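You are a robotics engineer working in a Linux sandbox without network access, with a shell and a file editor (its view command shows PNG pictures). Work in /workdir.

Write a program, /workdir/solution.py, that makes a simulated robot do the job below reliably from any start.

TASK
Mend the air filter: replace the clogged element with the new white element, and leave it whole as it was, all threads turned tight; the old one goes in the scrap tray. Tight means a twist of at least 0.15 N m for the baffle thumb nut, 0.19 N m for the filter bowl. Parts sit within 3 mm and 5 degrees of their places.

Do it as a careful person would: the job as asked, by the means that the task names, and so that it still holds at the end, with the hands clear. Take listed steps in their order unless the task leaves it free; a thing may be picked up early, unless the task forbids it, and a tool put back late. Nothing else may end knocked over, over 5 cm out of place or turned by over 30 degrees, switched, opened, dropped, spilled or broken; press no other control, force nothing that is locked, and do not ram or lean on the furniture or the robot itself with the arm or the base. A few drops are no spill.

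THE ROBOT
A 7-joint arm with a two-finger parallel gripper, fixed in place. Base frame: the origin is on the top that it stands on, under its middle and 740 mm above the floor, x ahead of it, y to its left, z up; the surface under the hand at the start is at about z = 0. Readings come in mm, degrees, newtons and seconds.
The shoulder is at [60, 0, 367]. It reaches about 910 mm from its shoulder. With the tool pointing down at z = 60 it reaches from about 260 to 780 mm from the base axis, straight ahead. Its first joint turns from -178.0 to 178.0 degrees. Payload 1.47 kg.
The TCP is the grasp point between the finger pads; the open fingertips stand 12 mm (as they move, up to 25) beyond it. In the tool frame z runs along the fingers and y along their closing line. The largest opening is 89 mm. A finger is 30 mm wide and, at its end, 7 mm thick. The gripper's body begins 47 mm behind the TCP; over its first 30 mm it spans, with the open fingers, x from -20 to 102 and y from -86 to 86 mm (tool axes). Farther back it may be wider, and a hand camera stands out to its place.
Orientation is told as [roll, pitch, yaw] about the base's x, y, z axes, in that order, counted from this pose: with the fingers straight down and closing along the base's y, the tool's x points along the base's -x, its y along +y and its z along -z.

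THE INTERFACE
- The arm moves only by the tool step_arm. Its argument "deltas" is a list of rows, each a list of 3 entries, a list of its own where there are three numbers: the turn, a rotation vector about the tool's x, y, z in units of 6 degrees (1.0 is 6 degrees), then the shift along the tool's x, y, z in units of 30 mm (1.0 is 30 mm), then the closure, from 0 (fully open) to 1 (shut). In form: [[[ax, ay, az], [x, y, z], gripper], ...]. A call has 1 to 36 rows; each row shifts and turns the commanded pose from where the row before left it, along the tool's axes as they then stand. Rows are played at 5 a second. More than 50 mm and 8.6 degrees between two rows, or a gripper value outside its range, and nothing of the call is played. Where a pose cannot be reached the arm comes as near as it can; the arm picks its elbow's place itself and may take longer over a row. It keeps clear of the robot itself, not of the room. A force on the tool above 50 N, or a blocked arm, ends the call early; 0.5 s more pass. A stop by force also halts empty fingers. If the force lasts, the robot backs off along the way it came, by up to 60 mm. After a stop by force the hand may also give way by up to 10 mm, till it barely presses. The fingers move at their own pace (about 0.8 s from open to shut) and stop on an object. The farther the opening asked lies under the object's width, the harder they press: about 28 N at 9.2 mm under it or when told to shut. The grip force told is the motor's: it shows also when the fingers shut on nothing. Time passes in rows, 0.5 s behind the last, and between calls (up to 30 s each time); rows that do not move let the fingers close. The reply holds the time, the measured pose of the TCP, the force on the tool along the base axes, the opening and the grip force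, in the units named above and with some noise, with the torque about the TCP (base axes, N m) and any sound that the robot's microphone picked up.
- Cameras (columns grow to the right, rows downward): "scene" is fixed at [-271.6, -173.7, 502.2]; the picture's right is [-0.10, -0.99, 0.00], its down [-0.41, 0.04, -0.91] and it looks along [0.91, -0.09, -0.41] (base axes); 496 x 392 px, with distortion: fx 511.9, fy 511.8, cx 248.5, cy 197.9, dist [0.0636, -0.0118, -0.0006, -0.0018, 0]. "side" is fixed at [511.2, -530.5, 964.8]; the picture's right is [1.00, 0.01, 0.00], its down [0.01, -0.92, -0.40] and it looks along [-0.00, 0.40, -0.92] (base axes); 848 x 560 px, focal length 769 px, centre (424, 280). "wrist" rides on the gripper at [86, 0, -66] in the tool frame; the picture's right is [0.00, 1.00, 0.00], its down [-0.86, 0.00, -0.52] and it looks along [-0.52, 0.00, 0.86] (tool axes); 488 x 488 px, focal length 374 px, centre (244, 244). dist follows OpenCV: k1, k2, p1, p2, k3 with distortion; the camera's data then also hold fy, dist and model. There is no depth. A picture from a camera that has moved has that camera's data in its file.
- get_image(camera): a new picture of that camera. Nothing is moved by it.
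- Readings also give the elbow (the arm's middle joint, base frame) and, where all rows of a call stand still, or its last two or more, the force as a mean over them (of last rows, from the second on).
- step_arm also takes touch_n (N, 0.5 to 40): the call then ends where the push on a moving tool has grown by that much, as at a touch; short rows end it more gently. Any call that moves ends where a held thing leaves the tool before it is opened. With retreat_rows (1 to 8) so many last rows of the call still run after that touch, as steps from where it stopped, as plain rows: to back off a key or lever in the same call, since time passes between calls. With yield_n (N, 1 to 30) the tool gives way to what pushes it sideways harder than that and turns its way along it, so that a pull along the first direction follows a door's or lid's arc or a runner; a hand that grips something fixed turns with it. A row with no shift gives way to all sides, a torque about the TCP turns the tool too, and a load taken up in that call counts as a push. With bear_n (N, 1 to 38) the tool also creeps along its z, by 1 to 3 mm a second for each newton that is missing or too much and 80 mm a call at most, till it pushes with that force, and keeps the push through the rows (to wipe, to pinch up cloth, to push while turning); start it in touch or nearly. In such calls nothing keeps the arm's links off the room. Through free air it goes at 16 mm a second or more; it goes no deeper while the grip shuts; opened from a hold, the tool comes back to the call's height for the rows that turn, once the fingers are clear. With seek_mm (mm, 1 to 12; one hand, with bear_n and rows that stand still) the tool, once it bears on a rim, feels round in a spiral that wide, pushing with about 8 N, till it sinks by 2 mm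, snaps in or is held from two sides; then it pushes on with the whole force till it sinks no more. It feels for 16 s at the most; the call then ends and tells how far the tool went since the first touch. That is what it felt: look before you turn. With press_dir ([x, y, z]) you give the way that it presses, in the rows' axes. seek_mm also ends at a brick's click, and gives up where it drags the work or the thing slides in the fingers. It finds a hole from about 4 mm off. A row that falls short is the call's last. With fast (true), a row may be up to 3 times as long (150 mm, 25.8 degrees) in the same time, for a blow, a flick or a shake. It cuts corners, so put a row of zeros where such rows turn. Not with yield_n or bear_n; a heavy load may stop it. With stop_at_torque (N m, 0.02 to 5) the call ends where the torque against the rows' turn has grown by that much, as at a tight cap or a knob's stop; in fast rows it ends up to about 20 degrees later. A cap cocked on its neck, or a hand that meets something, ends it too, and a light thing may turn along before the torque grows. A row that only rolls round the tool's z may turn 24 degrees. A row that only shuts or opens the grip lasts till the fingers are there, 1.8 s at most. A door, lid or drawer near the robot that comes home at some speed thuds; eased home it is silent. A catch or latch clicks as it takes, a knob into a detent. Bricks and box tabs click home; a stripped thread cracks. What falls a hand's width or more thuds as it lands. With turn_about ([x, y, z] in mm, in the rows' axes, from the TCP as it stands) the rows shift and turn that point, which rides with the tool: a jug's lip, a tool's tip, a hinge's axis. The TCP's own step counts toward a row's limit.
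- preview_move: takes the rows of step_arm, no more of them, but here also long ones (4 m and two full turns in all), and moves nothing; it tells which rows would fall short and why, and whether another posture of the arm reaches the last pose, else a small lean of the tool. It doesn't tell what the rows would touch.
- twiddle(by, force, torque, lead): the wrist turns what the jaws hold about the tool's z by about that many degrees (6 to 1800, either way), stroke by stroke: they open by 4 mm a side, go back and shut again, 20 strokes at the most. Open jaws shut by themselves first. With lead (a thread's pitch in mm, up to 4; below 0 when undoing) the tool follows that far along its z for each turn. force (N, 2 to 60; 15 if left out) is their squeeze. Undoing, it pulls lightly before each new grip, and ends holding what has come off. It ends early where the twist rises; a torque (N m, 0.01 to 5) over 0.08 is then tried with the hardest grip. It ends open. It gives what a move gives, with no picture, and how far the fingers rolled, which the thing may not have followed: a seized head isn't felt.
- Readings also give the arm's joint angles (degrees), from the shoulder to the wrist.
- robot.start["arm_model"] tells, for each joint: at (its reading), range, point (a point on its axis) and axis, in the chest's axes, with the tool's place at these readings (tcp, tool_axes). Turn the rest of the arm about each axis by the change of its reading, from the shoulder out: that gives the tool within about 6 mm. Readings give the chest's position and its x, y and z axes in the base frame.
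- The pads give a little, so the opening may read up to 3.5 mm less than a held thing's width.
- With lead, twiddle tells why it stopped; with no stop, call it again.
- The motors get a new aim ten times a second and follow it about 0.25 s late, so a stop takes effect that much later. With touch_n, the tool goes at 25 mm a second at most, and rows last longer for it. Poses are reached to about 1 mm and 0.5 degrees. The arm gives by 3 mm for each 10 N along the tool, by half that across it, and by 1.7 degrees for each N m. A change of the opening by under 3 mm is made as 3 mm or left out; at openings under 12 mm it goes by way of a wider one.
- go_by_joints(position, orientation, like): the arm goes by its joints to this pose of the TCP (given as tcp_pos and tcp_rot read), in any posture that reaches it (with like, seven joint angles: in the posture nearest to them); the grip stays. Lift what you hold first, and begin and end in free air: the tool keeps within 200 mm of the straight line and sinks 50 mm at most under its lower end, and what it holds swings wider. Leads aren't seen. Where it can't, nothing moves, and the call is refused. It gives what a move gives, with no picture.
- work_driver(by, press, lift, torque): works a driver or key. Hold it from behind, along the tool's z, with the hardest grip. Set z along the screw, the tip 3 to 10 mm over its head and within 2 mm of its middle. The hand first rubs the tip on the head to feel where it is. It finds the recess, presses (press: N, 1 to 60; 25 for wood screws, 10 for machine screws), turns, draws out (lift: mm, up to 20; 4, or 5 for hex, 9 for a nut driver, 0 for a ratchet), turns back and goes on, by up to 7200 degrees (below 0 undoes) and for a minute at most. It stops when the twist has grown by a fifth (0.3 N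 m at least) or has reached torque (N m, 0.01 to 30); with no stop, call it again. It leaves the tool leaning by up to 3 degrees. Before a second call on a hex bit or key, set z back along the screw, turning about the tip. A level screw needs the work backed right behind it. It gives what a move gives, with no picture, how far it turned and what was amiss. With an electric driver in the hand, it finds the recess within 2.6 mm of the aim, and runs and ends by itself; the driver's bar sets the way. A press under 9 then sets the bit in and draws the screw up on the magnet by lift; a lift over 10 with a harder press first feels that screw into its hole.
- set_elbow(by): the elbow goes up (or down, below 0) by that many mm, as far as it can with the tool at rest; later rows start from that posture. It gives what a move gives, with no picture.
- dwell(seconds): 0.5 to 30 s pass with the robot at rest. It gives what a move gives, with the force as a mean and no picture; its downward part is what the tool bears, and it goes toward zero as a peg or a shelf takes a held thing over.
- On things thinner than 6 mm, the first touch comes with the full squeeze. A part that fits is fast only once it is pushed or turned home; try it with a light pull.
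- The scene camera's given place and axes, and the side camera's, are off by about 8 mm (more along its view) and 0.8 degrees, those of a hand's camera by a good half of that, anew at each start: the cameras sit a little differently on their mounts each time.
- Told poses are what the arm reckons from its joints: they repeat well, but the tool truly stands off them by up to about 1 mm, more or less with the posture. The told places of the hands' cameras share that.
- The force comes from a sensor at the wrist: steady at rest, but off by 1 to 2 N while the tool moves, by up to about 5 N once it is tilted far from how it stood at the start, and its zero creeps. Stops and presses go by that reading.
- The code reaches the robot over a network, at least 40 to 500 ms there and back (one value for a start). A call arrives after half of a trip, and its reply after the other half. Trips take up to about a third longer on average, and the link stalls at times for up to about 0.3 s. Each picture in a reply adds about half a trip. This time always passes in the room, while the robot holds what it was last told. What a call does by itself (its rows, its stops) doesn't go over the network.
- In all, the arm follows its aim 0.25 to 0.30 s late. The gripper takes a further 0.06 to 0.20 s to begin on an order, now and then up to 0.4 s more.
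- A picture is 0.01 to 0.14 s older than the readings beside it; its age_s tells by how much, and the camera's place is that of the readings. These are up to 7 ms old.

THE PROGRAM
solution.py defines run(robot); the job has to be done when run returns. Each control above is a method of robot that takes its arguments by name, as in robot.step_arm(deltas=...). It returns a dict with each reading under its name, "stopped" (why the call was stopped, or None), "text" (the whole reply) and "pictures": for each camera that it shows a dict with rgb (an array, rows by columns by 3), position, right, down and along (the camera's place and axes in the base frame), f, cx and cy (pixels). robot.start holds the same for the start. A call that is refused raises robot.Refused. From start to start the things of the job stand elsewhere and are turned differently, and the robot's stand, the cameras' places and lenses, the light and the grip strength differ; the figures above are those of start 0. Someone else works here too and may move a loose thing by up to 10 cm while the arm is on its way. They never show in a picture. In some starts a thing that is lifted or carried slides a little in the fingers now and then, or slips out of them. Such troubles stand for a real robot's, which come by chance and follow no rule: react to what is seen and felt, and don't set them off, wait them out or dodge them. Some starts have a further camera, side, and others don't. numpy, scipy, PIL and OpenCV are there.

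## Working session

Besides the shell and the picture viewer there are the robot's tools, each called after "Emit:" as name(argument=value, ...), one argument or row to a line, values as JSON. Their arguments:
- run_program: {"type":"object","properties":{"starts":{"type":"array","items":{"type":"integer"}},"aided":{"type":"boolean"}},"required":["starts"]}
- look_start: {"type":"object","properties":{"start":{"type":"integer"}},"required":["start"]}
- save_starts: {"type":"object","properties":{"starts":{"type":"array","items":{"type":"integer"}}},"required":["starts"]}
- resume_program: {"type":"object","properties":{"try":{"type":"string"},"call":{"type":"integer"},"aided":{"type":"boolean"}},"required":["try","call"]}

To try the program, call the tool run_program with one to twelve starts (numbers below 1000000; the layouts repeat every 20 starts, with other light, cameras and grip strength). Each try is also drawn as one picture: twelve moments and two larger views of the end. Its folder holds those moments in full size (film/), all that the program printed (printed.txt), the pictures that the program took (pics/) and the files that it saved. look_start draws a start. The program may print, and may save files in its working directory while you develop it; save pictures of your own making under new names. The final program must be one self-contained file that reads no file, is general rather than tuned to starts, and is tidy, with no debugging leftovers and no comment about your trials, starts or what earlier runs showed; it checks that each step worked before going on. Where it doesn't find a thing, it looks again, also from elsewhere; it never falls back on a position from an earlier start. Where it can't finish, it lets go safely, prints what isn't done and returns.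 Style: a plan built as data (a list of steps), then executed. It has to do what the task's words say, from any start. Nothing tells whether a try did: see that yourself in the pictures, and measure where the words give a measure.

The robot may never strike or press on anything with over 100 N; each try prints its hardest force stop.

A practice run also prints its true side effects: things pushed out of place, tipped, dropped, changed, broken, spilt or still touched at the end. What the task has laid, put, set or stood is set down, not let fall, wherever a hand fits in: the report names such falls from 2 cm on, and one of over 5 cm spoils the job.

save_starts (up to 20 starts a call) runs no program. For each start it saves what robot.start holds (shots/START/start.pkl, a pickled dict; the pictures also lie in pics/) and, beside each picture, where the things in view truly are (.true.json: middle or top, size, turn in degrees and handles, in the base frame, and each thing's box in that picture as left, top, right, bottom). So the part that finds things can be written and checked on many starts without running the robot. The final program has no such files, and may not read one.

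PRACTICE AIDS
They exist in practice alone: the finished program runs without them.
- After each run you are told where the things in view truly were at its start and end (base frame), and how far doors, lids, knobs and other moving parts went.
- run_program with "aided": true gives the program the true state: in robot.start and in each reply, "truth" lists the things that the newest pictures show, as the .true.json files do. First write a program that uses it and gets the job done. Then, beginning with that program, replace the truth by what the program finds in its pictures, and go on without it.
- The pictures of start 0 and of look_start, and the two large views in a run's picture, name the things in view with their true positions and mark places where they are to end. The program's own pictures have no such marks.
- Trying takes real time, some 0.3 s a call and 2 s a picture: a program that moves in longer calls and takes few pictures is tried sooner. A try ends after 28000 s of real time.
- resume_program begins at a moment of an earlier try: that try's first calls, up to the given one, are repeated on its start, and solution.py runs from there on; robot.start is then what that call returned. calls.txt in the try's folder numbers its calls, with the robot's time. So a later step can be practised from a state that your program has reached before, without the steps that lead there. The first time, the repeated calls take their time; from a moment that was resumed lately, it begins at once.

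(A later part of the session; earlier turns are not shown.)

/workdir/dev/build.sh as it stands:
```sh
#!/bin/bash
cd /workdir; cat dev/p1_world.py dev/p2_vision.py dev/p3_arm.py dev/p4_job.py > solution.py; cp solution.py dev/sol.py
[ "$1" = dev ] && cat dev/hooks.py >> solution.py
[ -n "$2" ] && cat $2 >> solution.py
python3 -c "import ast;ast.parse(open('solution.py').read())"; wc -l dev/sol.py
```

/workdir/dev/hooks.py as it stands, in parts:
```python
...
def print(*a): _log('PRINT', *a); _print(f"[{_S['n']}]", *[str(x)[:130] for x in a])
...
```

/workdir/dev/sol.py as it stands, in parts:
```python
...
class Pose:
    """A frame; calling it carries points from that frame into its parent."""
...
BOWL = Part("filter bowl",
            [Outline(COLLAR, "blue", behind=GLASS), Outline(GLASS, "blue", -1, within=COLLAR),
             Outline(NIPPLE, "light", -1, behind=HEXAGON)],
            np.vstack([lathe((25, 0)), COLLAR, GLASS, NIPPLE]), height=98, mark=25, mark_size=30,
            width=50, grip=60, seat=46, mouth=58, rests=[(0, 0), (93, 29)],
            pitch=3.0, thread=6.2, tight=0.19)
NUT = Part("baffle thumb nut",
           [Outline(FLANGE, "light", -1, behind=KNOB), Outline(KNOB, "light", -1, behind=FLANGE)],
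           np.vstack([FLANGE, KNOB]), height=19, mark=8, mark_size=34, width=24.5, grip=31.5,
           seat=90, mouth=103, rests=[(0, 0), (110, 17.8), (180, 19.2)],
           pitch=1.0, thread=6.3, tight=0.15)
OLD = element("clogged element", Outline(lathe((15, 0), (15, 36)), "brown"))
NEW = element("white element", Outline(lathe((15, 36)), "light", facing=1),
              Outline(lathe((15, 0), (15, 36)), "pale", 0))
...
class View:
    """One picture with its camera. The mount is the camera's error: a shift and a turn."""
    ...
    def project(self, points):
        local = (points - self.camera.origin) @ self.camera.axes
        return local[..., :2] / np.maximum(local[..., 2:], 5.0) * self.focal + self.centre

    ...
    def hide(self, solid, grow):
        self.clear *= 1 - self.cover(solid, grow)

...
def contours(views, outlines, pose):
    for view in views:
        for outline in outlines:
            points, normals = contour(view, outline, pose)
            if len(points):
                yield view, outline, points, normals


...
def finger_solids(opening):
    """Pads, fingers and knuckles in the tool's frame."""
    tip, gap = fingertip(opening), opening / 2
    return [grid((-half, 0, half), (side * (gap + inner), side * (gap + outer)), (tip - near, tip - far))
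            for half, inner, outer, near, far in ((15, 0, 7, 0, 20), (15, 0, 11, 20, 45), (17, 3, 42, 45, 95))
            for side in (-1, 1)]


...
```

```bash
cd /workdir && cat dev/p4_job.py; cat dev/hooks.py
```

```text
# ---------------------------------------------------------------- the job

OVERHEAD = 400.0        # TCP height at which the hand clears everything, with room to spare
SURVEY_HEIGHT = 340.0
GOOD_FIT = 0.6


def clearances(points, solids):
    """For each point, about how far it is outside the nearest of some convex solids."""
    planes = [ConvexHull(solid).equations for solid in solids]
    return np.min([(points @ p[:, :3].T + p[:, 3]).max(-1) for p in planes], axis=0)


def within_reach(point, z):
    """The nearest place at height z to which the tool gets, pointing down."""
    out = at_height(point - SHOULDER, 0)
    farthest = 70 + np.sqrt(632 ** 2 - (z - 97) ** 2)
    distance = np.linalg.norm(out)
    return at_height(SHOULDER + out * np.clip(distance, 225, farthest) / distance, z)


class Job:
    """What is known of the bench, and the steps of the plan."""

    def __init__(self, robot):
        self.robot = robot
        self.arm = Arm(robot)
        self.mount = np.zeros(6)
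        self.overview = []
        self.filter = self.tray = self.leaflet = None
        self.places = {}        # where the parts that are not held were last seen
        self.held = None
        self.in_hand = None     # pose of the held part in the tool's frame
        self.lost_at = None

    # ---- looking

    def look(self, hide_held=True):
        view = View(self.robot.get_image(camera="wrist")["pictures"]["wrist"], self.mount)
        tool = self.arm.measured.pose
        for solid in finger_solids(self.arm.width):
            view.hide(tool(solid), 3 if self.filter else 15)
        if self.held and hide_held:
            view.hide((tool @ self.in_hand)(self.held.body), 8)
        return view

    def look_around(self, point, z):
        """Three pictures from over a point, each facing another way."""
        side = 1 if self.arm.aim.wrist > 0 else -1
        views = []
        for wrist in (side * WRIST_SWING, 0, -side * WRIST_SWING):
            self.travel(Aim.at(within_reach(point, z), wrist))
            views.append(self.look())
        return views

    def on_filter(self, z):
        return Pose(at_height(self.filter.origin, z))

    def is_on_filter(self, pose):
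        return apart(pose.origin, self.filter.origin) < 12

    def ground(self, point):
        """Height of the surface under a point."""
        for pose, half, z in ((self.filter, (70, 45), PLATE_TOP), (self.tray, (50, 40), TRAY_FLOOR)):
            if pose and np.all(np.abs(pose.inverse()(point)[:2]) < half):
                return z
        return 0.0

    def spot(self, views, part):
        """The pose of a part in these pictures, or None."""
        last = self.places.get(part)
        if last:
            rough = last if self.is_on_filter(last) else slide(views, part.outlines, last, 9, 3)[0]
            pose, share = settle(views, part, rough)
            if share > (GOOD_FIT if self.is_on_filter(last) else 0.8):
                return pose
        ignored = [self.filter(HEAD)] + ([self.leaflet(LEAFLET)] if self.leaflet else [])
        fits = [find_part(views, part, part.rests[:1], self.ground, ignored)]
        if fits[0][1] < 0.8:
            fits.append(find_part(views, part, part.rests[1:], self.ground, ignored))
            fits += [settle(views, part, self.on_filter(z), rise=3) for z in {part.seat + part.thread, part.mouth}]
        pose, share = max(fits, key=lambda item: item[1])
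        return pose if share > GOOD_FIT else None

    def search(self, part):
        """Look for a part from high up, in ever more places."""
        centre = self.filter.origin
        stations = [(centre, SURVEY_HEIGHT)] + [(p, SURVEY_HEIGHT) for p in self.filter(lathe((190, 0), sides=4))]
        if self.lost_at is not None:
            stations.insert(0, (self.lost_at, 230.0))
        for point, z in stations:
            pose = self.spot(self.look_around(point, z), part)
            if pose:
                return pose
        raise Mishap(f"the {part.name} is nowhere to be seen")

    def find(self, part):
        """Bring the open hand over a part, and return its pose as seen from there."""
        for _ in range(5):
            if part not in self.places:
                self.arm.open_to(FULL_OPENING)
                self.places[part] = self.search(part)
            expected = self.places[part]
            self.travel(self.hover(part, expected))
            pose = self.spot([self.look()], part)
            self.lost_at = self.places.pop(part).origin
            if pose:
                self.places[part] = pose
                if apart(pose.origin, expected.origin) < 20:
                    return pose
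        raise Mishap(f"the {part.name} does not show clearly")

    def measure_held(self):
        """See how the held part sits in the fingers; it can only slide along the pads."""
        part, view, tool = self.held, self.look(hide_held=False), self.arm.measured.pose
        pivot = (part.grip - 15) * UP

        def slid(x):
            return self.in_hand.moved((x[0], 0, x[1]), (0, x[2], 0), pivot)

        values, share = fit([view], part.outlines, lambda x: tool @ slid(x), [3, 3, 2], (5, 3, 1.5, 1))
        if share > 0.5:
            self.in_hand = slid(values)
        return share > 0.5

    # ---- moving among the things

    def obstacles(self, but=None):
        solids = [self.filter(solid) for solid in (PLATE, HEAD, PORTS, lathe((5, 58), (5, STUD_TOP), sides=6))]
        solids += [pose(part.body[::4]) for part, pose in self.places.items() if part is not but]
        solids += [self.tray(wall) for wall in TRAY_WALLS if self.tray]
        return solids + ([self.leaflet(LEAFLET)] if self.leaflet else [])

    def room(self, aims, opening, but=None):
        """For each aim, the hand's clearance as a share of what is comfortable, up to 1."""
        hand = np.vstack([*finger_solids(opening), HAND_BODY])
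        wanted = np.where(hand[:, 2] > -22, 10.0, 30.0)
        points = np.array([aim.pose(hand) for aim in aims])
        return np.minimum(clearances(points, self.obstacles(but)) / wanted, 1).min(1)

    def roomiest(self, point, part):
        """The upright aim at a point that leaves the hand most room."""
        aims = [Aim.at(point, wrist) for wrist in np.arange(-WRIST_SWING - 20, WRIST_SWING + 21, 10)]
        room = self.room(aims, part.width + 20, but=part)
        return aims[np.argmax(room - np.array([(aim.wrist / 400) ** 2 for aim in aims]))]

    def hover(self, part, pose):
        grasp = self.roomiest(at_height(pose(part.mark * UP), pose.origin[2] + part.grip), part)
        return Aim(within_reach(grasp.point, max(grasp.point[2] + 70, 110)), grasp.yaw)

    def travel(self, goal):
        """Go to an aim over everything that stands between."""
        here = self.arm.aim
        speed = 120 if self.held else 200
        if apart(here.point, goal.point) > 20 or np.abs(here.angles - goal.angles).max() > 15:
            tops = [pose(part.body)[:, 2].max() for part, pose in self.places.items()]
            height = max([STUD_TOP, *tops]) + 14 + (self.held.grip if self.held else fingertip(self.arm.width))
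            height = max(height, min(here.point[2], SURVEY_HEIGHT), goal.point[2])
            while self.filter and height < SURVEY_HEIGHT and self.room(
                    [here.toward(goal, s).with_height(height) for s in np.linspace(0, 1, 15)],
                    self.arm.width).min() < 0.6:
                height += 30
            corners = [Aim(within_reach(aim.point, height), aim.yaw, aim.pitch)
                       for aim in (here, goal) if height - aim.point[2] > 3]
            self.arm.move(*corners, goal, speed=speed)
        else:
            self.arm.move(goal, speed=speed)
        self.check_hold()

    def holding_aim(self, foot, yaw):
        """The aim at which the held part stands upright with its foot at a point."""
        axis = self.in_hand.axes[:, 2]
        aim = Aim(np.zeros(3), yaw, np.degrees(np.arctan2(axis[0], -axis[2])))
        return Aim(foot - aim.pose(self.in_hand.origin), yaw, aim.pitch)

    def foot_height(self):
        return self.arm.measured.pose(self.in_hand.origin)[2]

    # ---- handling

    def grip(self, part, pose):
        """Shut the fingers on a part that has this pose."""
        self.arm.open_to(0)
        if abs(self.arm.width - part.width) > 3.6:
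            raise Mishap(f"the fingers shut to {self.arm.width} mm, which is not the {part.name}")
        self.places.pop(part, None)
        self.held, self.in_hand = part, self.arm.measured.pose.inverse() @ pose
        self.in_hand.origin[1] = 0

    def check_hold(self):
        if self.held and self.arm.width < self.held.width - 6:
            raise Mishap(f"the {self.held.name} slipped out of the fingers")

    def release(self, play=20):
        part, self.held = self.held, None
        self.places[part] = self.arm.measured.pose @ self.in_hand
        self.arm.open_to(part.width + play)

    def straddle(self, part, aim):
        """Lower the open fingers round a part."""
        self.arm.open_to(part.width + 20)
        self.travel(aim.raised(part.height - part.grip + 35))
        if self.arm.feel(aim, 5):
            raise Mishap(f"the fingers met something over the {part.name}")

    def grip_on_filter(self, part, wrist):
        pose = self.on_filter(self.places[part].origin[2])
        self.straddle(part, Aim.at(pose(part.grip * UP), wrist))
        self.grip(part, pose)

    def take(self, part):
        """Get a part upright into the fingers, from wherever it is."""
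        if self.held is part:
            return
        pose = self.find(part)
        if pose.tilt > 20:
            raise Mishap(f"the {part.name} lies on its side")
        if self.is_on_filter(pose):
            self.grip_on_filter(part, 0)
        else:
            self.straddle(part, Aim(pose(part.grip * UP), self.arm.aim.yaw))
            pose, share = settle([self.look()], part, pose)
            if share < 0.5:
                raise Mishap(f"the {part.name} is no longer between the fingers")
            if apart(pose.origin, self.arm.aim.point) > 1.2:
                self.arm.move(Aim(at_height(pose.origin, self.arm.aim.point[2]), self.arm.aim.yaw))
            self.grip(part, pose)
        self.lift()

    def lift(self):
        """Draw the held part straight up until it is free."""
        on_filter = self.is_on_filter(self.arm.aim.pose)
        top = NUT.seat + NUT.height if self.held is BOWL else STUD_TOP
        rise = top + 14 - self.foot_height() if on_filter else 12
        caught = self.arm.feel(self.arm.aim.raised(rise), 15)
        self.check_hold()
        if caught:
            raise Mishap(f"the {self.held.name} does not come free")

    def set_down(self, point):
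        """Stand the held part on the surface at a point, and let go of it."""
        part, foot = self.held, at_height(point, self.ground(point))
        yaw = self.roomiest(foot + part.grip * UP, part).yaw
        self.travel(self.holding_aim(foot + 25 * UP, yaw))
        self.measure_held()
        self.arm.move(self.holding_aim(foot + 10 * UP, yaw), speed=50)
        touched = self.arm.feel(self.arm.aim.raised(-17), 3, speed=10)
        self.check_hold()
        if not touched or self.foot_height() > foot[2] + 7:
            raise Mishap(f"the {part.name} did not come to stand on the surface")
        self.release()
        self.places[part] = Pose(at_height(self.places[part].origin, foot[2]))
        self.arm.move(Aim(self.arm.aim.point + 70 * UP, self.arm.aim.yaw), speed=100)

    def free_spots(self):
        """Places on the bare mat, the roomiest first."""
        steps = np.arange(-300, 301, 15)
        spots = self.filter(grid(steps, steps, [0]))
        spots = spots[[330 < apart(spot, SHOULDER) < 640 for spot in spots]]
        room = clearances(spots + 5 * UP, self.obstacles())
        for part, pose in self.places.items():
            room = np.minimum(room, np.linalg.norm((spots - pose.origin)[:, :2], axis=1) - 60)
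        for radius in range(75, 0, -15):
            ring = spots[:, None] + lathe((radius, 0), sides=20)
            bare = np.any([view.read("is mat", ring) > 0.5 for view in self.overview], 0)
            room = np.where(bare.all(1), room, np.minimum(room, radius))
        merit = np.minimum(room, 85) - 0.08 * np.linalg.norm(spots - self.filter.origin, axis=1)
        return spots[np.argsort(-merit)][:np.sum(room > 30)]

    def wind_back(self, part, wrist):
        """Let go of a part on the filter and take it again with the wrist wound anew."""
        z = max(self.foot_height(), part.seat)
        self.release(12)
        aim = Aim.at(self.on_filter(z + part.grip).origin, wrist)
        self.arm.move(Aim(aim.point, self.arm.aim.yaw), aim)
        self.grip(part, self.on_filter(z))

    # ---- the steps of the plan

    def survey(self):
        """Find the filter, set the hand camera right on it, and find the rest."""
        arm = self.arm
        if arm.width < FULL_OPENING - 3:
            arm.open_to(FULL_OPENING)
        arm.move(Aim(within_reach(arm.aim.point, max(OVERHEAD, arm.aim.point[2])), arm.aim.yaw))
        stations = filter_candidates([View(p) for p in self.robot.start["pictures"].values()])[:2]
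        stations += [rotation(yaw=yaw) @ (500, 0, 0) for yaw in (0, -45, 45, -90, 90)]
        for station in stations:
            arm.unfold(Aim.at(within_reach(station, OVERHEAD), 60))
            self.overview = self.look_around(station, SURVEY_HEIGHT)
            rough = find_filter(self.overview)
            if rough:
                break
        else:
            raise Mishap("the filter is nowhere to be seen")
        arm.move(Aim.at(within_reach(rough.origin, SURVEY_HEIGHT), arm.aim.wrist))
        close = self.look_around(rough.origin, BOWL.seat + BOWL.height + 35)
        seated, mount, share = calibrate(self.overview + close, rough, (8, 4, 2, 1, 1))
        if share < 0.5:
            raise Mishap("the filter does not show clearly")
        self.mount = mount
        self.filter = Pose(at_height(seated.origin, 0), seated.axes)
        self.places = {part: self.on_filter(part.seat) for part in (BOWL, NUT, OLD)}
        self.leaflet = find_leaflet(self.overview + close, seated.origin)
        self.tray = find_tray(self.overview)
        self.places[NEW] = self.spot(self.overview, NEW) or self.search(NEW)

    def unscrew(self, part):
        if self.held is not part:
            if not self.is_on_filter(self.places.get(part) or self.find(part)):
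                return
            self.grip_on_filter(part, WRIST_SWING)
        lead = part.pitch * 2 * WRIST_SWING / 360
        foot = self.foot_height()
        for _ in range(int(part.thread / lead) + 8):
            foot = min(foot + lead, part.seat + part.thread + 1)
            aim = Aim.at(self.on_filter(foot + part.grip).origin, -WRIST_SWING)
            self.arm.move(aim)
            if foot > part.seat + part.thread:
                if not self.arm.feel(aim.raised(9), 7, speed=10):
                    return self.lift()
                self.arm.move(aim)
            self.wind_back(part, WRIST_SWING)
        raise Mishap(f"the {part.name} does not come off its thread")

    def park(self, part):
        self.take(part)
        taken = []
        for spot in self.free_spots():
            if any(apart(spot, other) < 50 for other in taken):
                continue
            self.travel(self.roomiest(spot + part.grip * UP, part).raised(120))
            if mean_seen(self.look().read("is mat", spot + lathe((12, 0), (25, 0), (36, 0)))) > 0.93:
                self.set_down(spot)
                self.find(part)
                return
            taken.append(spot)
        raise Mishap(f"there is no free place for the {part.name}")

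    def locate_tray(self):
        """See the tray from above, going by where it was or else by a search."""
        for station in [self.filter.origin, *self.filter(lathe((190, 0), sides=4))]:
            for _ in range(3):
                if not self.tray:
                    break
                expected = self.tray.origin
                self.travel(self.roomiest(within_reach(expected, TRAY_FLOOR + OLD.grip), OLD).raised(150))
                self.tray = find_tray([self.look()])
                if self.tray and apart(self.tray.origin, expected) < 25:
                    return
            self.tray = find_tray(self.look_around(station, SURVEY_HEIGHT))
        raise Mishap("the scrap tray is nowhere to be seen")

    def scrap(self, part):
        self.take(part)
        self.locate_tray()
        self.set_down(within_reach(self.tray.origin, TRAY_FLOOR))
        if self.ground(self.find(part)(part.mark * UP)) != TRAY_FLOOR:
            raise Mishap(f"the {part.name} is not in the tray")

    def put_on(self, part):
        """Set a part on the filter, down to its seat or to the start of its thread."""
        self.take(part)
        yaw = Aim.at(self.filter.origin, -WRIST_SWING if part.thread else 0).yaw
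        top = NUT.seat + NUT.height if part is BOWL else STUD_TOP
        self.travel(self.holding_aim(self.on_filter(top + 14).origin, yaw))
        self.arm.trim()
        if not self.measure_held():
            self.park(part)
            raise Mishap(f"the {part.name} sat askew in the fingers")
        self.arm.move(self.holding_aim(self.on_filter(top + 5).origin, yaw), speed=50)
        home = part.seat + part.thread
        for _ in range(3):
            lowest = self.arm.aim.raised(home - 4 - self.foot_height())
            touched = self.arm.feel(lowest, 4, speed=20 if part is not NUT else 8)
            self.check_hold()
            if not touched or self.foot_height() < home + 2.5:
                break
            self.arm.press(8, seek_mm=4)
        if abs(self.foot_height() - home) > 2.5:
            raise Mishap(f"the {part.name} does not go down into its place")
        if not part.thread:
            self.release()
            self.confirm_seated(part)

    def screw_tight(self, part):
        arm = self.arm
        if self.held is not part:
            if self.is_on_filter(self.places.get(part) or self.find(part)):
                self.grip_on_filter(part, -WRIST_SWING)
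            else:
                self.put_on(part)
        lead = part.pitch * 2 * WRIST_SWING / 360
        for _ in range(int(part.thread / lead) + 8):
            self.wind_back(part, -WRIST_SWING)
            if arm.play([Aim.at(arm.aim.point - lead * UP, WRIST_SWING)], 20, stop_at_torque=0.1, bear_n=4):
                break
        else:
            raise Mishap(f"the {part.name} does not take its thread")
        # A torque stop lets the wrist spring back, so the last of it goes in plain small turns.
        self.wind_back(part, -40)
        twists = []
        while len(twists) < 20 and sum(twist > 1.55 * part.tight for twist in twists) < 2:
            arm.move(Aim(arm.aim.point, arm.aim.yaw - 4), turn_speed=20)
            twists.append(arm.twist)
        if sorted(twists)[-2] < 1.15 * part.tight:
            raise Mishap(f"the {part.name} took only {max(twists)} N m")
        self.release()
        self.confirm_seated(part)
        print(f"The {part.name} is tight at {max(twists)} N m.")

    def confirm_seated(self, part):
        seated = self.on_filter(part.seat)
        self.arm.move(Aim(seated((part.height + 35) * UP), self.arm.aim.yaw), speed=100)
        pose, share = settle([self.look()], part, seated, rise=5, lean=1)
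        self.places[part] = pose
        if share < 0.5 or np.linalg.norm(pose.origin - seated.origin) > 2.8:
            raise Mishap(f"the {part.name} does not sit in its place")

    def withdraw(self):
        self.arm.open_to(FULL_OPENING)
        self.arm.move(Aim.at(within_reach(self.filter.origin, SURVEY_HEIGHT)))

    # ---- after a mishap

    def regroup(self):
        """Take stock of what is in the fingers, and raise the hand."""
        arm = self.arm
        arm.reading = self.robot.dwell(seconds=1.0)
        if self.held and arm.width < self.held.width - 6:
            self.held, self.lost_at = None, arm.aim.point
        elif self.held and self.is_on_filter(arm.aim.pose) and self.foot_height() < self.held.mouth - 3:
            self.release()
        elif not self.held and arm.closure > 0.95:
            arm.open_to(arm.width + 15)
        if arm.aim.point[2] < 180:
            arm.feel(Aim(within_reach(arm.aim.point, 185), arm.aim.yaw, arm.aim.pitch), 15)

    def give_up(self):
        """Put down whatever is held and get the hand clear."""
        if self.held:
            self.park(self.held)
        self.arm.move(Aim(within_reach(self.arm.aim.point, SURVEY_HEIGHT), self.arm.aim.yaw))


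PLAN = [
    ("find the filter and the parts", Job.survey),
    ("unscrew the filter bowl", Job.unscrew, BOWL),
    ("set the filter bowl aside", Job.park, BOWL),
    ("unscrew the thumb nut", Job.unscrew, NUT),
    ("set the thumb nut aside", Job.park, NUT),
    ("put the clogged element in the scrap tray", Job.scrap, OLD),
    ("put the white element on the stud", Job.put_on, NEW),
    ("put the thumb nut on the stud", Job.put_on, NUT),
    ("screw the thumb nut tight", Job.screw_tight, NUT),
    ("put the filter bowl on", Job.put_on, BOWL),
    ("screw the filter bowl tight", Job.screw_tight, BOWL),
    ("take the hand away", Job.withdraw),
]
TRIES_PER_STEP = 3


def attempt(job, action, *arguments):
    """Carry out one step, trying again after a mishap; tells whether it worked."""
    for number in range(TRIES_PER_STEP):
        try:
            if number:
                job.regroup()
            action(job, *arguments)
            return True
        except (Mishap, job.robot.Refused) as trouble:
            print(f"Trouble: {trouble}.")
    return False


def run(robot):
    job = Job(robot)
    for index, (_, *step) in enumerate(PLAN):
        if not attempt(job, *step):
            attempt(job, Job.regroup)
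            attempt(job, Job.give_up)
            print("Not done: " + "; ".join(title for title, *_ in PLAN[index:]) + ".")
            return
    print("Done: the filter has its new element and is screwed tight.")


# ======== development hooks (not in the final program)
import sys as _sys, pickle as _pickle, traceback as _tb, time as _time
_LOG = []; _META = []; _S = {'job': None, 'truth': {}, 'n': 0, 't': 0}
_print = print
def _log(*a): _LOG.append(f"[{_S['n']} {_S['t']:.0f}s] " + ' '.join(str(x) for x in a))
def print(*a): _log('PRINT', *a); _print(f"[{_S['n']}]", *[str(x)[:130] for x in a])
def _r(v, k=1): return [round(float(x), k) for x in v]
def _tr(part):
    t = _S['truth'].get(part.name)
    return t and (t['centre'], t['foot_top_z'][0], t['tilt'])
def _stack(): return '>'.join(f.name for f in _tb.extract_stack() if f.name in vars(Job) or f.name in ('feel', 'press', 'open_to'))
class _Robot:
    def __init__(s, r): s.r = r; s.start = r.start; s.Refused = r.Refused
    def __getattr__(s, name):
        def call(**kw):
            o = getattr(s.r, name)(**kw); _S['n'] += 1; _S['t'] = o.get('time_s', _S['t'])
            _S['truth'].update({t['name']: t for t in o.get('truth') or [] if 'centre' in t})
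            j = _S['job']
            if name == 'get_image':
                _META.append(dict(n=_S['n'], tag=_stack(), tool=(j.arm.measured.pose.origin, j.arm.measured.pose.axes), width=j.arm.width, cam=kw['camera'],
                                  held=j.held and j.held.name, in_hand=j.held and (j.in_hand.origin, j.in_hand.axes), truth=dict(_S['truth']),
                                  pic={k: v for k, v in o['pictures'][kw['camera']].items() if k != 'rgb'}))
                _log('PIC', len(_META) - 1, _stack())
            elif name == 'preview_move':
                _log('preview', o['text'][:200].replace('\n', ' | '))
            else:
                ex = [l[:150] for l in o['text'].split('\n') if not l.startswith(('chest', 'elbow', 'truth', 'joint', 'time_s', 'tcp_', 'contact_', 'wrist_', 'grasp_', 'width', 'mean f'))]
                _log('call', _stack(), o['tcp_pos'], o['tcp_rot'], 'F', o['contact_force'], 'Tz', o['wrist_torque'][2], 'w', o['width'], o['grasp_force'], 'J', _r(o['joint angles'], 0), *ex, _tr(j.held) if j.held else '')
            return o
        return call
def _wrap(owner, name, after):
    f = owner[name] if isinstance(owner, dict) else getattr(owner, name)
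    def g(*a, **k):
        r = f(*a, **k); after(r, *a); return r
    owner.__setitem__(name, g) if isinstance(owner, dict) else setattr(owner, name, g)
def _p(pose, part=None): return pose and (_r(pose.origin), round(pose.tilt, 1), round(bearing(pose.axes[:, 2 if pose.tilt > 20 else 0]))) + ((_r(pose(part.height / 2 * UP)),) if part and pose.tilt > 3 else ())
_wrap(globals(), 'settle', lambda r, v, part, *a: _log('settle', part.name, _p(r[0], part), round(r[1], 2), 'true', _tr(part)))
_wrap(globals(), 'calibrate', lambda r, *a: _log('SEE calib', _p(r[0]), _r(r[1], 2), round(r[2], 2), 'true', _tr(BOWL)))
_wrap(globals(), 'find_leaflet', lambda r, *a: _log('SEE leaflet', _p(r)))
_wrap(globals(), 'find_tray', lambda r, *a: _log('SEE tray', _p(r), 'true', _S['truth'].get('scrap tray', {}).get('centre')))
_wrap(Job, 'spot', lambda r, j, v, part, *a: _log('SEE spot', part.name, _p(r, part), 'true', _tr(part)))
_wrap(Job, 'measure_held', lambda r, j: _log('SEE held', j.held.name, r, _r(j.in_hand.origin), _r(j.in_hand.axes[:, 2], 3), _p(j.arm.measured.pose @ j.in_hand, j.held), 'true', _tr(j.held)))
_wrap(Job, '__init__', lambda r, j, *a: _S.update(job=j))
_run = run
def run(robot):
    t0 = _time.time()
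    try:
        _run(_Robot(robot))
    except Exception:
        _print(_tb.format_exc()[-700:]); _log(_tb.format_exc())
    finally:
        j = _S['job']; un = lambda p: p and (p.origin, p.axes)
        _log('real', _time.time() - t0, 'cpu', _time.process_time())
        open('log.txt', 'w').write('\n'.join(_LOG))
        _pickle.dump(dict(meta=_META, mount=j.mount, filter=un(j.filter), tray=un(j.tray), leaflet=un(j.leaflet)), open('meta.pkl', 'wb'))
```

```bash
cd /workdir; cat dev/t2.py; cat dev/t1.py; nproc; free -g
```

```text
import pickle,time
from sol import *
def L(r,mount=np.zeros(6)):
    out=[]
    for p in pickle.load(open(f'/workdir/runs/{r}_start0/shots.pkl','rb')):
        v=View(p,mount); v.tool=Pose(np.array(p['tcp']),rotation(*p['rot'])@DOWN); v.tag=p['tag']
        for s in finger_solids(p['width']): v.hide(v.tool(s),3)
        out.append(v)
    return out
s5=L('005'); t=time.time()
r=find_filter(s5[:3]); print(r.origin,time.time()-t)
F,m,sh=calibrate(s5[:6],r,(8,4,2,1,1)); print(F.origin,m,sh,time.time()-t)
lf=find_leaflet(s5[:6],F.origin); print(lf and lf.origin,find_tray(s5[:3]).origin,time.time()-t)
s5,s6,s7,s9,s4=[L(r,m) for r in('005','006','007','009','004')]
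ign=[Pose(at_height(F.origin,0),F.axes)(HEAD)]
for vs,part in ((s5[:3],NEW),([s6[11]],NEW),([s6[2]],NUT),([s5[8]],BOWL),([s6[7]],OLD),([s4[5]],BOWL)):
    for rests in (part.rests[:1],part.rests[1:]):
        t=time.time(); p,s=find_part(vs,part,rests,lambda p:4 if part is OLD else 0,ign); print(part.name,p and (p.origin.round(1),round(p.tilt)),round(s,2),round(time.time()-t,1))
for v,part in ((s5[7],BOWL),(s6[1],NUT),(s6[6],OLD),(s7[1],NEW),(s7[4],NUT),(s9[1],BOWL)):
    ih=Pose(np.array([0,0,part.grip]),DOWN)
    print(v.tag,fit([v],part.outlines,lambda x:v.tool@ih.moved((x[0],0,x[1]),(0,x[2],0),(part.grip-15)*UP),[3,3,2],(5,3,1.5,1)))
for v,part in ((s5[9],NUT),(s6[3],OLD),(s7[3],NEW),(s9[0],NUT),(s9[2],BOWL)):
    p,s=settle([v],part,Pose(at_height(F.origin,part.seat)),5,1); print(v.tag,p.origin.round(1),round(p.tilt,1),round(s,2))
cv2.imwrite('/workdir/pics/m.png',np.hstack([(v.rgb+60*(1-v.clear[...,None])*[1,0,0])[200:,:,::-1] for v in (s5[3],s5[7],s6[1],s7[1])]))
import pickle,json,time
exec(open('/workdir/dev/p1_world.py').read()+open('/workdir/dev/p2_vision.py').read())
for s in range(20):
    d=pickle.load(open(f'/workdir/shots/{s}/start.pkl','rb'))
    T={t['name']:t for t in json.load(open(f'/workdir/shots/{s}/pics/000_wrist.true.json'))['things'] if 'centre' in t}
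    F=T['filter bowl']['centre']; t0=time.time()
    out=[]
    for cams in (['scene'],['scene','wrist'],['scene','wrist','side']):
        out.append([round(apart(c,F)) for c in filter_candidates([View(d['pictures'][c]) for c in cams])])
    L=find_leaflet([View(d['pictures']['wrist'])],F)
    e=None
    if L is not None and 'leaflet' in T:
        e=(Pose(at_height(T['leaflet']['centre'],0),rotation(yaw=T['leaflet']['yaw'])).inverse()@L); e=(e.origin.round(),round(bearing(e.axes[:,0])))
    print(s,out,L is not None,e,round(time.time()-t0,1),d['pictures']['scene']['dist'][:2])
2
               total        used        free      shared  buff/cache   available
Mem:               3           0           3           0           0           3
Swap:              0           0           0
```

```bash
cd /workdir && dev/build.sh dev
```

```text
1137 dev/sol.py
```

Emit:
run_program(
  starts=[0,1,2],
  aided=true,
)

```text
start 0: the program ran to its end; ended at 538 s after 271 calls; force stops 2, the hardest at 50 N; side effects: none; picture: runs/010_start0/film.png
truly, at the start (base frame, mm): white element middle [618.0, -147.0, 18.0], turned 108.0 degrees; baffle thumb nut middle [495.0, -226.0, 99.0], turned -45.0 degrees; filter bowl middle [495.0, -226.0, 95.0], turned -45.0 degrees; clogged element middle [495.0, -226.0, 72.0], turned -45.0 degrees; scrap tray top [385.0, -60.0, 4.0], turned 135.0 degrees; scrap tray middle [385.0, -60.0, 15.0], turned -45.0 degrees; fuse cover middle [286.0, 53.0, 16.0], turned 39.0 degrees; leaflet middle [780.0, -92.0, 133.0], turned -44.0 degrees
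truly, at the end (base frame, mm): white element middle [495.0, -227.0, 72.0], turned 173.0 degrees; baffle thumb nut middle [495.0, -226.0, 99.0], turned -180.0 degrees; filter bowl middle [603.0, -332.0, 49.0], turned 70.0 degrees; clogged element middle [384.0, -62.0, 22.0], turned 2.0 degrees; scrap tray top [385.0, -60.0, 4.0], turned 135.0 degrees; leaflet middle [780.0, -92.0, 133.0], turned -44.0 degrees
[134] Trouble: the white element sat askew in the fingers.
[156] Trouble: the white element sat askew in the fingers.
[235] The baffle thumb nut is tight at 0.36 N m.
[252] Trouble: the filter bowl does not go down into its place.
[255] Trouble: the arm did not get there (stopped in row 3: the force on the tool passed its limit at 50 N (the readings are from after 
[258] Trouble: the arm did not get there (stopped in row 3: the force on the tool passed its limit at 50 N (the readings are from after 
[271] Not done: put the filter bowl on; screw the filter bowl tight; take the hand away.

start 1: the program ran to its end; ended at 332 s after 183 calls; force stops 0; side effects: none; picture: runs/010_start1/film.png
truly, at the start (base frame, mm): white element middle [510.0, -99.0, 18.0], turned 127.0 degrees; baffle thumb nut middle [424.0, -156.0, 99.0], turned -45.0 degrees; filter bowl middle [424.0, -156.0, 95.0], turned -45.0 degrees; clogged element middle [424.0, -156.0, 72.0], turned -45.0 degrees; scrap tray top [315.0, 11.0, 4.0], turned 135.0 degrees
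truly, at the end (base frame, mm): white element middle [424.0, -156.0, 72.0], turned 77.0 degrees; baffle thumb nut middle [424.0, -156.0, 105.0], turned 10.0 degrees; filter bowl middle [541.0, -273.0, 49.0], turned 69.0 degrees; clogged element middle [311.0, 7.0, 22.0], turned 8.0 degrees; scrap tray top [315.0, 11.0, 4.0], turned 135.0 degrees; leaflet middle [598.0, 66.0, 133.0], turned -39.0 degrees; scrap tray middle [315.0, 11.0, 15.0], turned -45.0 degrees
[143] Trouble: the baffle thumb nut does not go down into its place.
[153] Trouble: the baffle thumb nut does not come free.
[179] Trouble: the baffle thumb nut does not go down into its place.
[183] Not done: put the thumb nut on the stud; screw the thumb nut tight; put the filter bowl on; screw the filter bowl tight; take the

start 2: the program ran to its end; ended at 289 s after 175 calls; force stops 0; side effects: none; picture: runs/010_start2/film.png
truly, at the start (base frame, mm): white element middle [246.0, -680.0, 18.0], turned -49.0 degrees; baffle thumb nut middle [290.0, -510.0, 99.0], turned -90.0 degrees; filter bowl middle [290.0, -510.0, 95.0], turned -90.0 degrees; clogged element middle [290.0, -510.0, 72.0], turned -90.0 degrees; scrap tray top [330.0, -315.0, 4.0], turned 90.0 degrees
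truly, at the end (base frame, mm): white element middle [229.0, -376.0, 18.0], turned -9.0 degrees; baffle thumb nut middle [395.0, -447.0, 10.0], turned 161.0 degrees; filter bowl middle [452.0, -298.0, 49.0], turned 88.0 degrees; clogged element middle [328.0, -315.0, 22.0], turned -53.0 degrees; scrap tray top [330.0, -315.0, 4.0], turned 90.0 degrees; scrap tray middle [330.0, -315.0, 15.0], turned -90.0 degrees; fuse cover middle [340.0, -165.0, 16.0], turned -6.0 degrees
[35] Trouble: the arm did not get there (out of reach).
[78] Trouble: the arm did not get there (out of reach).
[142] Trouble: the white element sat askew in the fingers.
[164] Trouble: the white element sat askew in the fingers.
[172] Trouble: the white element is no longer between the fingers.
[175] Not done: put the white element on the stud; put the thumb nut on the stud; screw the thumb nut tight; put the filter bowl on; scr
```

```bash
ls /workdir/runs
```

```text
002_start0
003_start0
004_start0
005_start0
006_start0
007_start0
008_start0
009_start0
010_start0
010_start1
010_start2
```

```bash
cd /workdir/runs && ls 010_start0 | head -20; grep -v ' call ' 010_start0/log.txt | cut -c1-210
```

```text
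calls.txt
film
film.png
log.txt
meta.pkl
pics
printed.txt
solution.py
[4 6s] PIC 0 survey>look_around>look
[6 8s] PIC 1 survey>look_around>look
[8 11s] PIC 2 survey>look_around>look
[8 11s] SEE calib ([495.4, -226.5, 46.0], 0.0, 135) [-1.87, -1.52, 1.34, -0.01, -0.16, -0.01] 0.97 true ([495.0, -226.0, 95.0], 46.0, 0)
[11 14s] PIC 3 survey>look_around>look
[13 17s] PIC 4 survey>look_around>look
[15 20s] PIC 5 survey>look_around>look
[15 20s] SEE calib ([495.3, -226.5, 46.0], 0.0, 135) [-1.76, 0.12, 0.31, 0.17, -0.18, 0.01] 0.95 true ([495.0, -226.0, 95.0], 46.0, 0)
[15 20s] SEE leaflet ([719.7, -157.8, 0.0], 0.0, -44)
[15 20s] SEE tray ([383.4, -59.3, 0.0], 0.0, 135) true [385.0, -60.0, 15.0]
[15 20s] settle white element ([618.5, -146.1, -0.9], 0.4, 0) 0.96 true ([618.0, -147.0, 18.0], 0.0, 0)
[15 20s] settle white element ([618.5, -146.1, -0.9], 0.4, 0) 0.96 true ([618.0, -147.0, 18.0], 0.0, 0)
[15 20s] settle white element ([512.0, -276.1, 6.2], 0.2, 0) 0.22 true ([618.0, -147.0, 18.0], 0.0, 0)
[15 20s] settle white element ([488.1, -177.2, 8.6], 2.7, 0) 0.25 true ([618.0, -147.0, 18.0], 0.0, 0)
[15 20s] SEE spot white element ([618.5, -146.1, -0.9], 0.4, 0) true ([618.0, -147.0, 18.0], 0.0, 0)
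[36 79s] PIC 6 park>look
[38 81s] PIC 7 park>set_down>measure_held>look
[38 81s] SEE held filter bowl True [0.4, 0.0, 59.7] [0.031, -0.003, -1.0] ([603.0, -332.8, 25.6], 1.7, 116) true ([603.0, -333.0, 74.0], 24.0, 1)
[44 88s] PIC 8 park>find>look
[44 88s] settle filter bowl ([601.8, -332.8, 0.6], 0.5, 0) 0.96 true ([602.0, -332.0, 49.0], 0.0, 0)
[44 88s] SEE spot filter bowl ([601.8, -332.8, 0.6], 0.5, 0) true ([602.0, -332.0, 49.0], 0.0, 0)
[89 194s] PIC 9 park>look
[91 196s] PIC 10 park>set_down>measure_held>look
[91 196s] SEE held baffle thumb nut True [-2.0, 0.0, 34.8] [-0.015, 0.002, -1.0] ([481.7, 37.6, 23.4], 1.0, 173) true ([483.0, 38.0, 35.0], 25.0, 0)
[97 204s] PIC 11 park>find>look
[97 204s] settle baffle thumb nut ([484.8, 38.8, -1.1], 0.2, 0) 0.98 true ([485.0, 39.0, 10.0], 0.0, 0)
[97 204s] SEE spot baffle thumb nut ([484.8, 38.8, -1.1], 0.2, 0) true ([485.0, 39.0, 10.0], 0.0, 0)
[99 208s] PIC 12 scrap>take>find>look
[99 208s] settle clogged element ([496.7, -228.0, 56.3], 0.1, 0) 0.76 true ([495.0, -226.0, 72.0], 54.0, 0)
[99 208s] SEE spot clogged element ([496.7, -228.0, 56.3], 0.1, 0) true ([495.0, -226.0, 72.0], 54.0, 0)
[106 221s] PIC 13 scrap>locate_tray>look
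[106 221s] SEE tray ([383.8, -62.5, 0.0], 0.0, 135) true [385.0, -60.0, 15.0]
[108 224s] PIC 14 scrap>set_down>measure_held>look
[108 224s] SEE held clogged element True [-2.0, 0.0, 41.7] [0.038, 0.0, -0.999] ([382.1, -63.6, 26.4], 1.9, 47) true ([383.0, -63.0, 46.0], 27.0, 0)
[114 232s] PIC 15 scrap>find>look
[114 232s] settle clogged element ([383.7, -63.6, 2.6], 1.6, 0) 0.93 true ([384.0, -62.0, 22.0], 4.0, 0)
[114 232s] SEE spot clogged element ([383.7, -63.6, 2.6], 1.6, 0) true ([384.0, -62.0, 22.0], 4.0, 0)
[116 237s] PIC 16 put_on>take>find>look
[116 237s] settle white element ([618.3, -147.1, 0.3], 0.8, 0) 0.96 true ([618.0, -147.0, 18.0], 0.0, 0)
[116 237s] SEE spot white element ([618.3, -147.1, 0.3], 0.8, 0) true ([618.0, -147.0, 18.0], 0.0, 0)
[120 241s] PIC 17 put_on>take>look
[120 241s] settle white element ([618.5, -146.5, -0.1], 1.1, 0) 0.73 true ([618.0, -147.0, 18.0], 0.0, 0)
[124 248s] PIC 18 put_on>measure_held>look
[124 248s] SEE held white element False [-1.6, 0.0, 39.0] [0.022, 0.001, -1.0] ([495.5, -225.8, 117.3], 0.3, 67) true ([495.0, -226.0, 135.0], 117.0, 1)
[126 252s] PIC 19 put_on>park>look
[128 254s] PIC 20 put_on>park>set_down>measure_held>look
[128 254s] SEE held white element False [-1.6, 0.0, 39.0] [0.022, 0.001, -1.0] ([547.2, -110.2, 24.5], 0.3, 102) true ([547.0, -110.0, 42.0], 24.0, 1)
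[134 262s] PIC 21 put_on>park>find>look
[134 262s] settle white element ([548.1, -110.7, -0.4], 0.6, 0) 0.94 true ([548.0, -110.0, 18.0], 0.0, 0)
[134 262s] SEE spot white element ([548.1, -110.7, -0.4], 0.6, 0) true ([548.0, -110.0, 18.0], 0.0, 0)
[134 262s] PRINT Trouble: the white element sat askew in the fingers.
[138 270s] PIC 22 put_on>take>find>look
[138 270s] settle white element ([548.3, -110.9, -0.2], 0.6, 0) 0.91 true ([548.0, -110.0, 18.0], 0.0, 0)
[138 270s] SEE spot white element ([548.3, -110.9, -0.2], 0.6, 0) true ([548.0, -110.0, 18.0], 0.0, 0)
[142 274s] PIC 23 put_on>take>look
[142 274s] settle white element ([548.0, -110.9, -0.2], 0.8, 0) 0.64 true ([548.0, -110.0, 18.0], 0.0, 0)
[146 281s] PIC 24 put_on>measure_held>look
[146 281s] SEE held white element False [-0.9, 0.0, 38.6] [0.017, 0.001, -1.0] ([495.0, -226.4, 117.3], 0.1, -35) true ([495.0, -227.0, 136.0], 118.0, 1)
[148 283s] PIC 25 put_on>park>look
[150 285s] PIC 26 put_on>park>set_down>measure_held>look
[150 285s] SEE held white element True [-1.4, 0.0, 38.6] [0.032, 0.001, -0.999] ([547.7, -110.5, 25.3], 1.1, 0) true ([548.0, -110.0, 43.0], 25.0, 1)
[156 293s] PIC 27 put_on>park>find>look
[156 293s] settle white element ([547.9, -110.6, -0.2], 0.5, 0) 0.94 true ([548.0, -110.0, 18.0], 0.0, 0)
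[156 293s] SEE spot white element ([547.9, -110.6, -0.2], 0.5, 0) true ([548.0, -110.0, 18.0], 0.0, 0)
[156 293s] PRINT Trouble: the white element sat askew in the fingers.
[160 300s] PIC 28 put_on>take>find>look
[160 300s] settle white element ([547.9, -110.9, -0.5], 0.6, 0) 0.94 true ([548.0, -110.0, 18.0], 0.0, 0)
[160 300s] SEE spot white element ([547.9, -110.9, -0.5], 0.6, 0) true ([548.0, -110.0, 18.0], 0.0, 0)
[164 305s] PIC 29 put_on>take>look
[164 305s] settle white element ([547.5, -110.5, -0.6], 0.7, 0) 0.64 true ([548.0, -110.0, 18.0], 0.0, 0)
[168 312s] PIC 30 put_on>measure_held>look
[168 312s] SEE held white element True [-0.4, 0.0, 37.5] [0.031, 0.003, -1.0] ([495.2, -227.3, 117.7], 1.1, -35) true ([495.0, -227.0, 136.0], 118.0, 1)
[173 320s] PIC 31 put_on>confirm_seated>look
[173 320s] settle white element ([495.9, -227.2, 54.2], 0.4, 0) 0.83 true ([495.0, -227.0, 72.0], 54.0, 0)
[175 323s] PIC 32 put_on>take>find>look
[175 323s] settle baffle thumb nut ([484.9, 38.8, -1.2], 0.3, 0) 0.99 true ([485.0, 39.0, 10.0], 0.0, 0)
[175 323s] SEE spot baffle thumb nut ([484.9, 38.8, -1.2], 0.3, 0) true ([485.0, 39.0, 10.0], 0.0, 0)
[179 328s] PIC 33 put_on>take>look
[179 328s] settle baffle thumb nut ([484.5, 38.5, -1.4], 1.3, 0) 0.76 true ([485.0, 39.0, 10.0], 0.0, 0)
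[183 336s] PIC 34 put_on>measure_held>look
[183 336s] SEE held baffle thumb nut True [-1.4, 0.0, 31.7] [-0.046, -0.005, -0.999] ([496.0, -227.8, 116.6], 1.3, 67) true ([496.0, -226.0, 128.0], 118.0, 1)
[235 444s] PIC 35 screw_tight>confirm_seated>look
[235 444s] settle baffle thumb nut ([494.5, -226.6, 88.9], 0.3, 0) 0.82 true ([495.0, -226.0, 99.0], 90.0, 0)
[235 444s] PRINT The baffle thumb nut is tight at 0.36 N m.
[237 446s] PIC 36 put_on>take>find>look
[237 446s] settle filter bowl ([601.7, -332.9, 0.7], 0.6, 0) 0.98 true ([602.0, -332.0, 49.0], 0.0, 0)
[237 446s] SEE spot filter bowl ([601.7, -332.9, 0.7], 0.6, 0) true ([602.0, -332.0, 49.0], 0.0, 0)
[241 453s] PIC 37 put_on>take>look
[241 453s] settle filter bowl ([601.6, -333.0, 0.4], 1.4, 0) 0.9 true ([602.0, -332.0, 49.0], 0.0, 0)
[245 462s] PIC 38 put_on>measure_held>look
[245 462s] SEE held filter bowl True [1.2, -0.0, 54.1] [0.053, -0.009, -0.999] ([495.4, -224.6, 128.2], 1.4, 124) true ([496.0, -228.0, 171.0], 121.0, 2)
[252 507s] PRINT Trouble: the filter bowl does not go down into its place.
[255 512s] PRINT Trouble: the arm did not get there (stopped in row 3: the force on the tool passed its limit at 50 N (the readings are from after the stop); the commanded pose is now the measured one).
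[258 516s] PRINT Trouble: the arm did not get there (stopped in row 3: the force on the tool passed its limit at 50 N (the readings are from after the stop); the commanded pose is now the measured one).
[262 526s] PIC 39 give_up>park>look
[264 528s] PIC 40 give_up>park>set_down>measure_held>look
[264 528s] SEE held filter bowl True [-6.5, -0.0, 64.6] [0.083, -0.009, -0.996] ([597.0, -329.0, 15.1], 1.6, 0) true ([597.0, -328.0, 63.0], 14.0, 0)
[270 536s] PIC 41 give_up>park>find>look
[270 536s] settle filter bowl ([603.0, -332.3, 0.3], 0.4, 0) 0.96 true ([603.0, -332.0, 49.0], 0.0, 0)
[270 536s] SEE spot filter bowl ([603.0, -332.3, 0.3], 0.4, 0) true ([603.0, -332.0, 49.0], 0.0, 0)
[271 538s] PRINT Not done: put the filter bowl on; screw the filter bowl tight; take the hand away.
[271 538s] real 524.9346077442169 cpu 9.077741402
```

View /workdir/runs/010_start0/film.png

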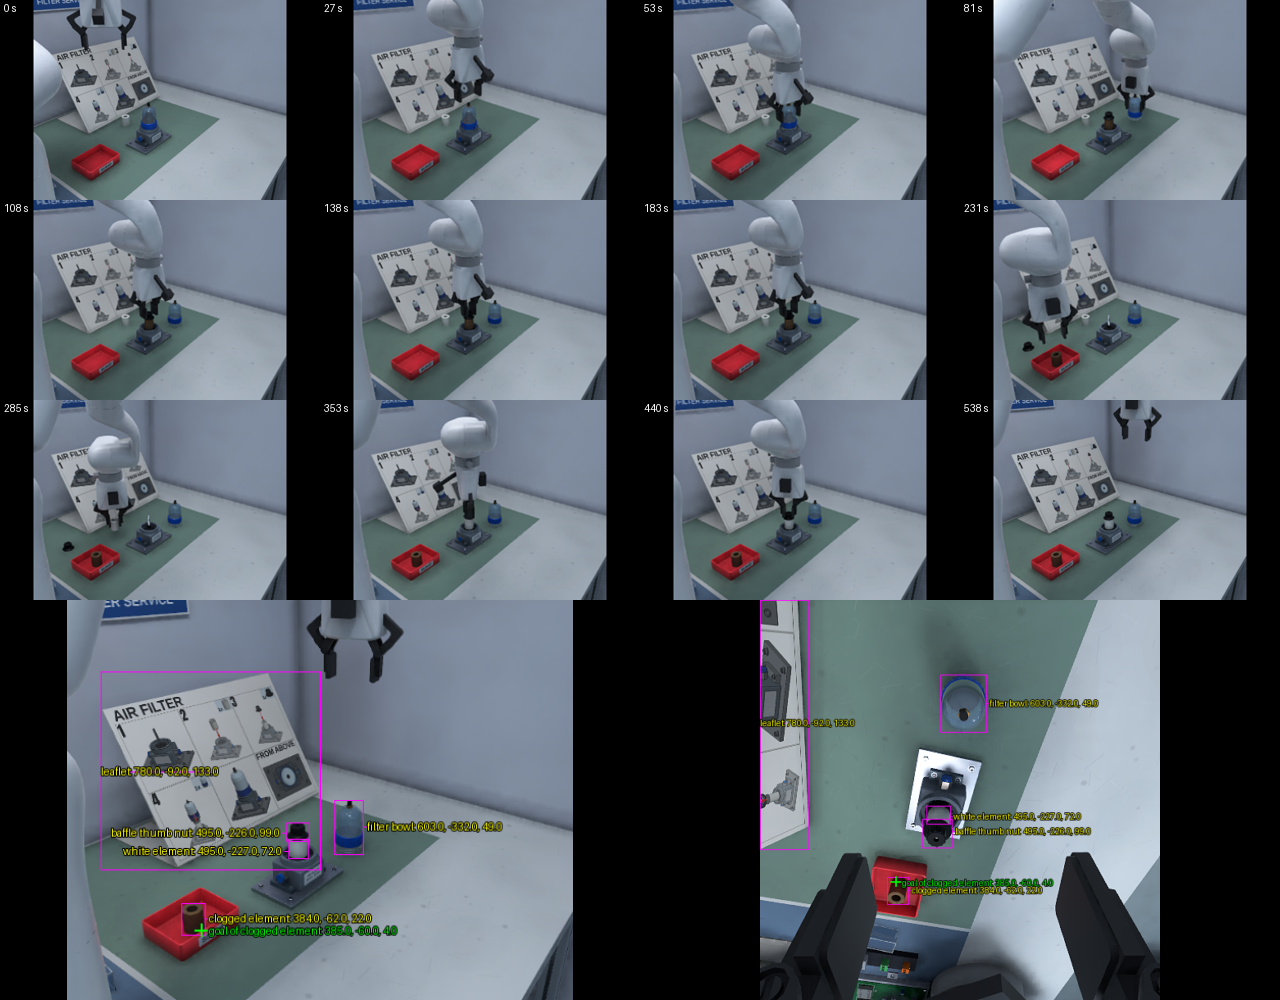

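```bash
cd /workdir && ls runs/010_start0/pics | head -8; cat > dev/ld.py <<'E'
import pickle,glob,time,sys
sys.path.insert(0,'/workdir/dev')
from sol import *
from PIL import Image
PARTS={p.name:p for p in (BOWL,NUT,OLD,NEW)}
class Run:
    def __init__(s,name):
        s.name=name; d=pickle.load(open(f'/workdir/runs/{name}/meta.pkl','rb')); s.meta=d['meta']; s.mount=d['mount']
        s.filter,s.tray,s.leaflet=[d[k] and Pose(*d[k]) for k in('filter','tray','leaflet')]
        s.files=[f for f in sorted(glob.glob(f'/workdir/runs/{name}/pics/*.png')) if not f.split('/')[-1].startswith('000_')]
    def view(s,i,mount=None):
        m=s.meta[i]; v=View(dict(m['pic'],rgb=np.array(Image.open(s.files[i]).convert('RGB'))),s.mount if mount is None else mount)
        v.raw=np.array(Image.open(s.files[i]).convert('RGB')); v.tool=Pose(*m['tool']); v.m=m
        for so in finger_solids(m['width']): v.hide(v.tool(so),3)
        v.in_hand=m['in_hand'] and Pose(*m['in_hand']); v.held=m['held'] and PARTS[m['held']]
        return v
    def idx(s,tag): return [i for i,m in enumerate(s.meta) if tag in m['tag']]
def draw(v,items=(),scale=1,crop=None,label=None,mask=False):
    im=v.raw.astype(np.float32)
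    if mask: im=im+40*(1-v.clear[...,None])*[1,0,0]
    im=cv2.resize(np.clip(im,0,255).astype(np.uint8),None,fx=scale,fy=scale,interpolation=cv2.INTER_CUBIC if scale>1 else cv2.INTER_AREA)
    for outlines,pose,col in items:
        for _,o,pts,n in contours([v],outlines,pose):
            for p in (v.project(pose(pts))+0.5)*scale-0.5: cv2.circle(im,(int(round(p[0])),int(round(p[1]))),1 if scale>1.4 else 0,col,-1)
    if crop: im=im[int(crop[1]*scale):int(crop[3]*scale),int(crop[0]*scale):int(crop[2]*scale)].copy()
    if label: cv2.putText(im,label,(3,12),0,0.42,(255,255,0),1)
    return im
def sheet(ims,n,name='m'):
    h=max(i.shape[0] for i in ims); w=max(i.shape[1] for i in ims)
    ims=[np.pad(i,((0,h-i.shape[0]),(0,w-i.shape[1]),(0,0))) for i in ims]
    while len(ims)%n: ims.append(ims[0]*0)
    Image.fromarray(np.vstack([np.hstack(ims[i:i+n]) for i in range(0,len(ims),n)])).save(f'/workdir/pics/{name}.png')
E
cat > dev/v1.py <<'E'
from ld import *
r=Run('010_start0'); print(len(r.files),len(r.meta))
ims=[]
for i in (7,38,10,34,14,18):
    v=r.view(i); ims.append(draw(v,[(v.held.outlines,v.tool@v.in_hand,(255,0,0))],1,None,str(i),True))
sheet(ims,3)
E
python3 dev/v1.py
```

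```text
000_scene.json
000_scene.png
000_side.json
000_side.png
000_wrist.json
000_wrist.png
005_wrist.json
005_wrist.png
42 42
```

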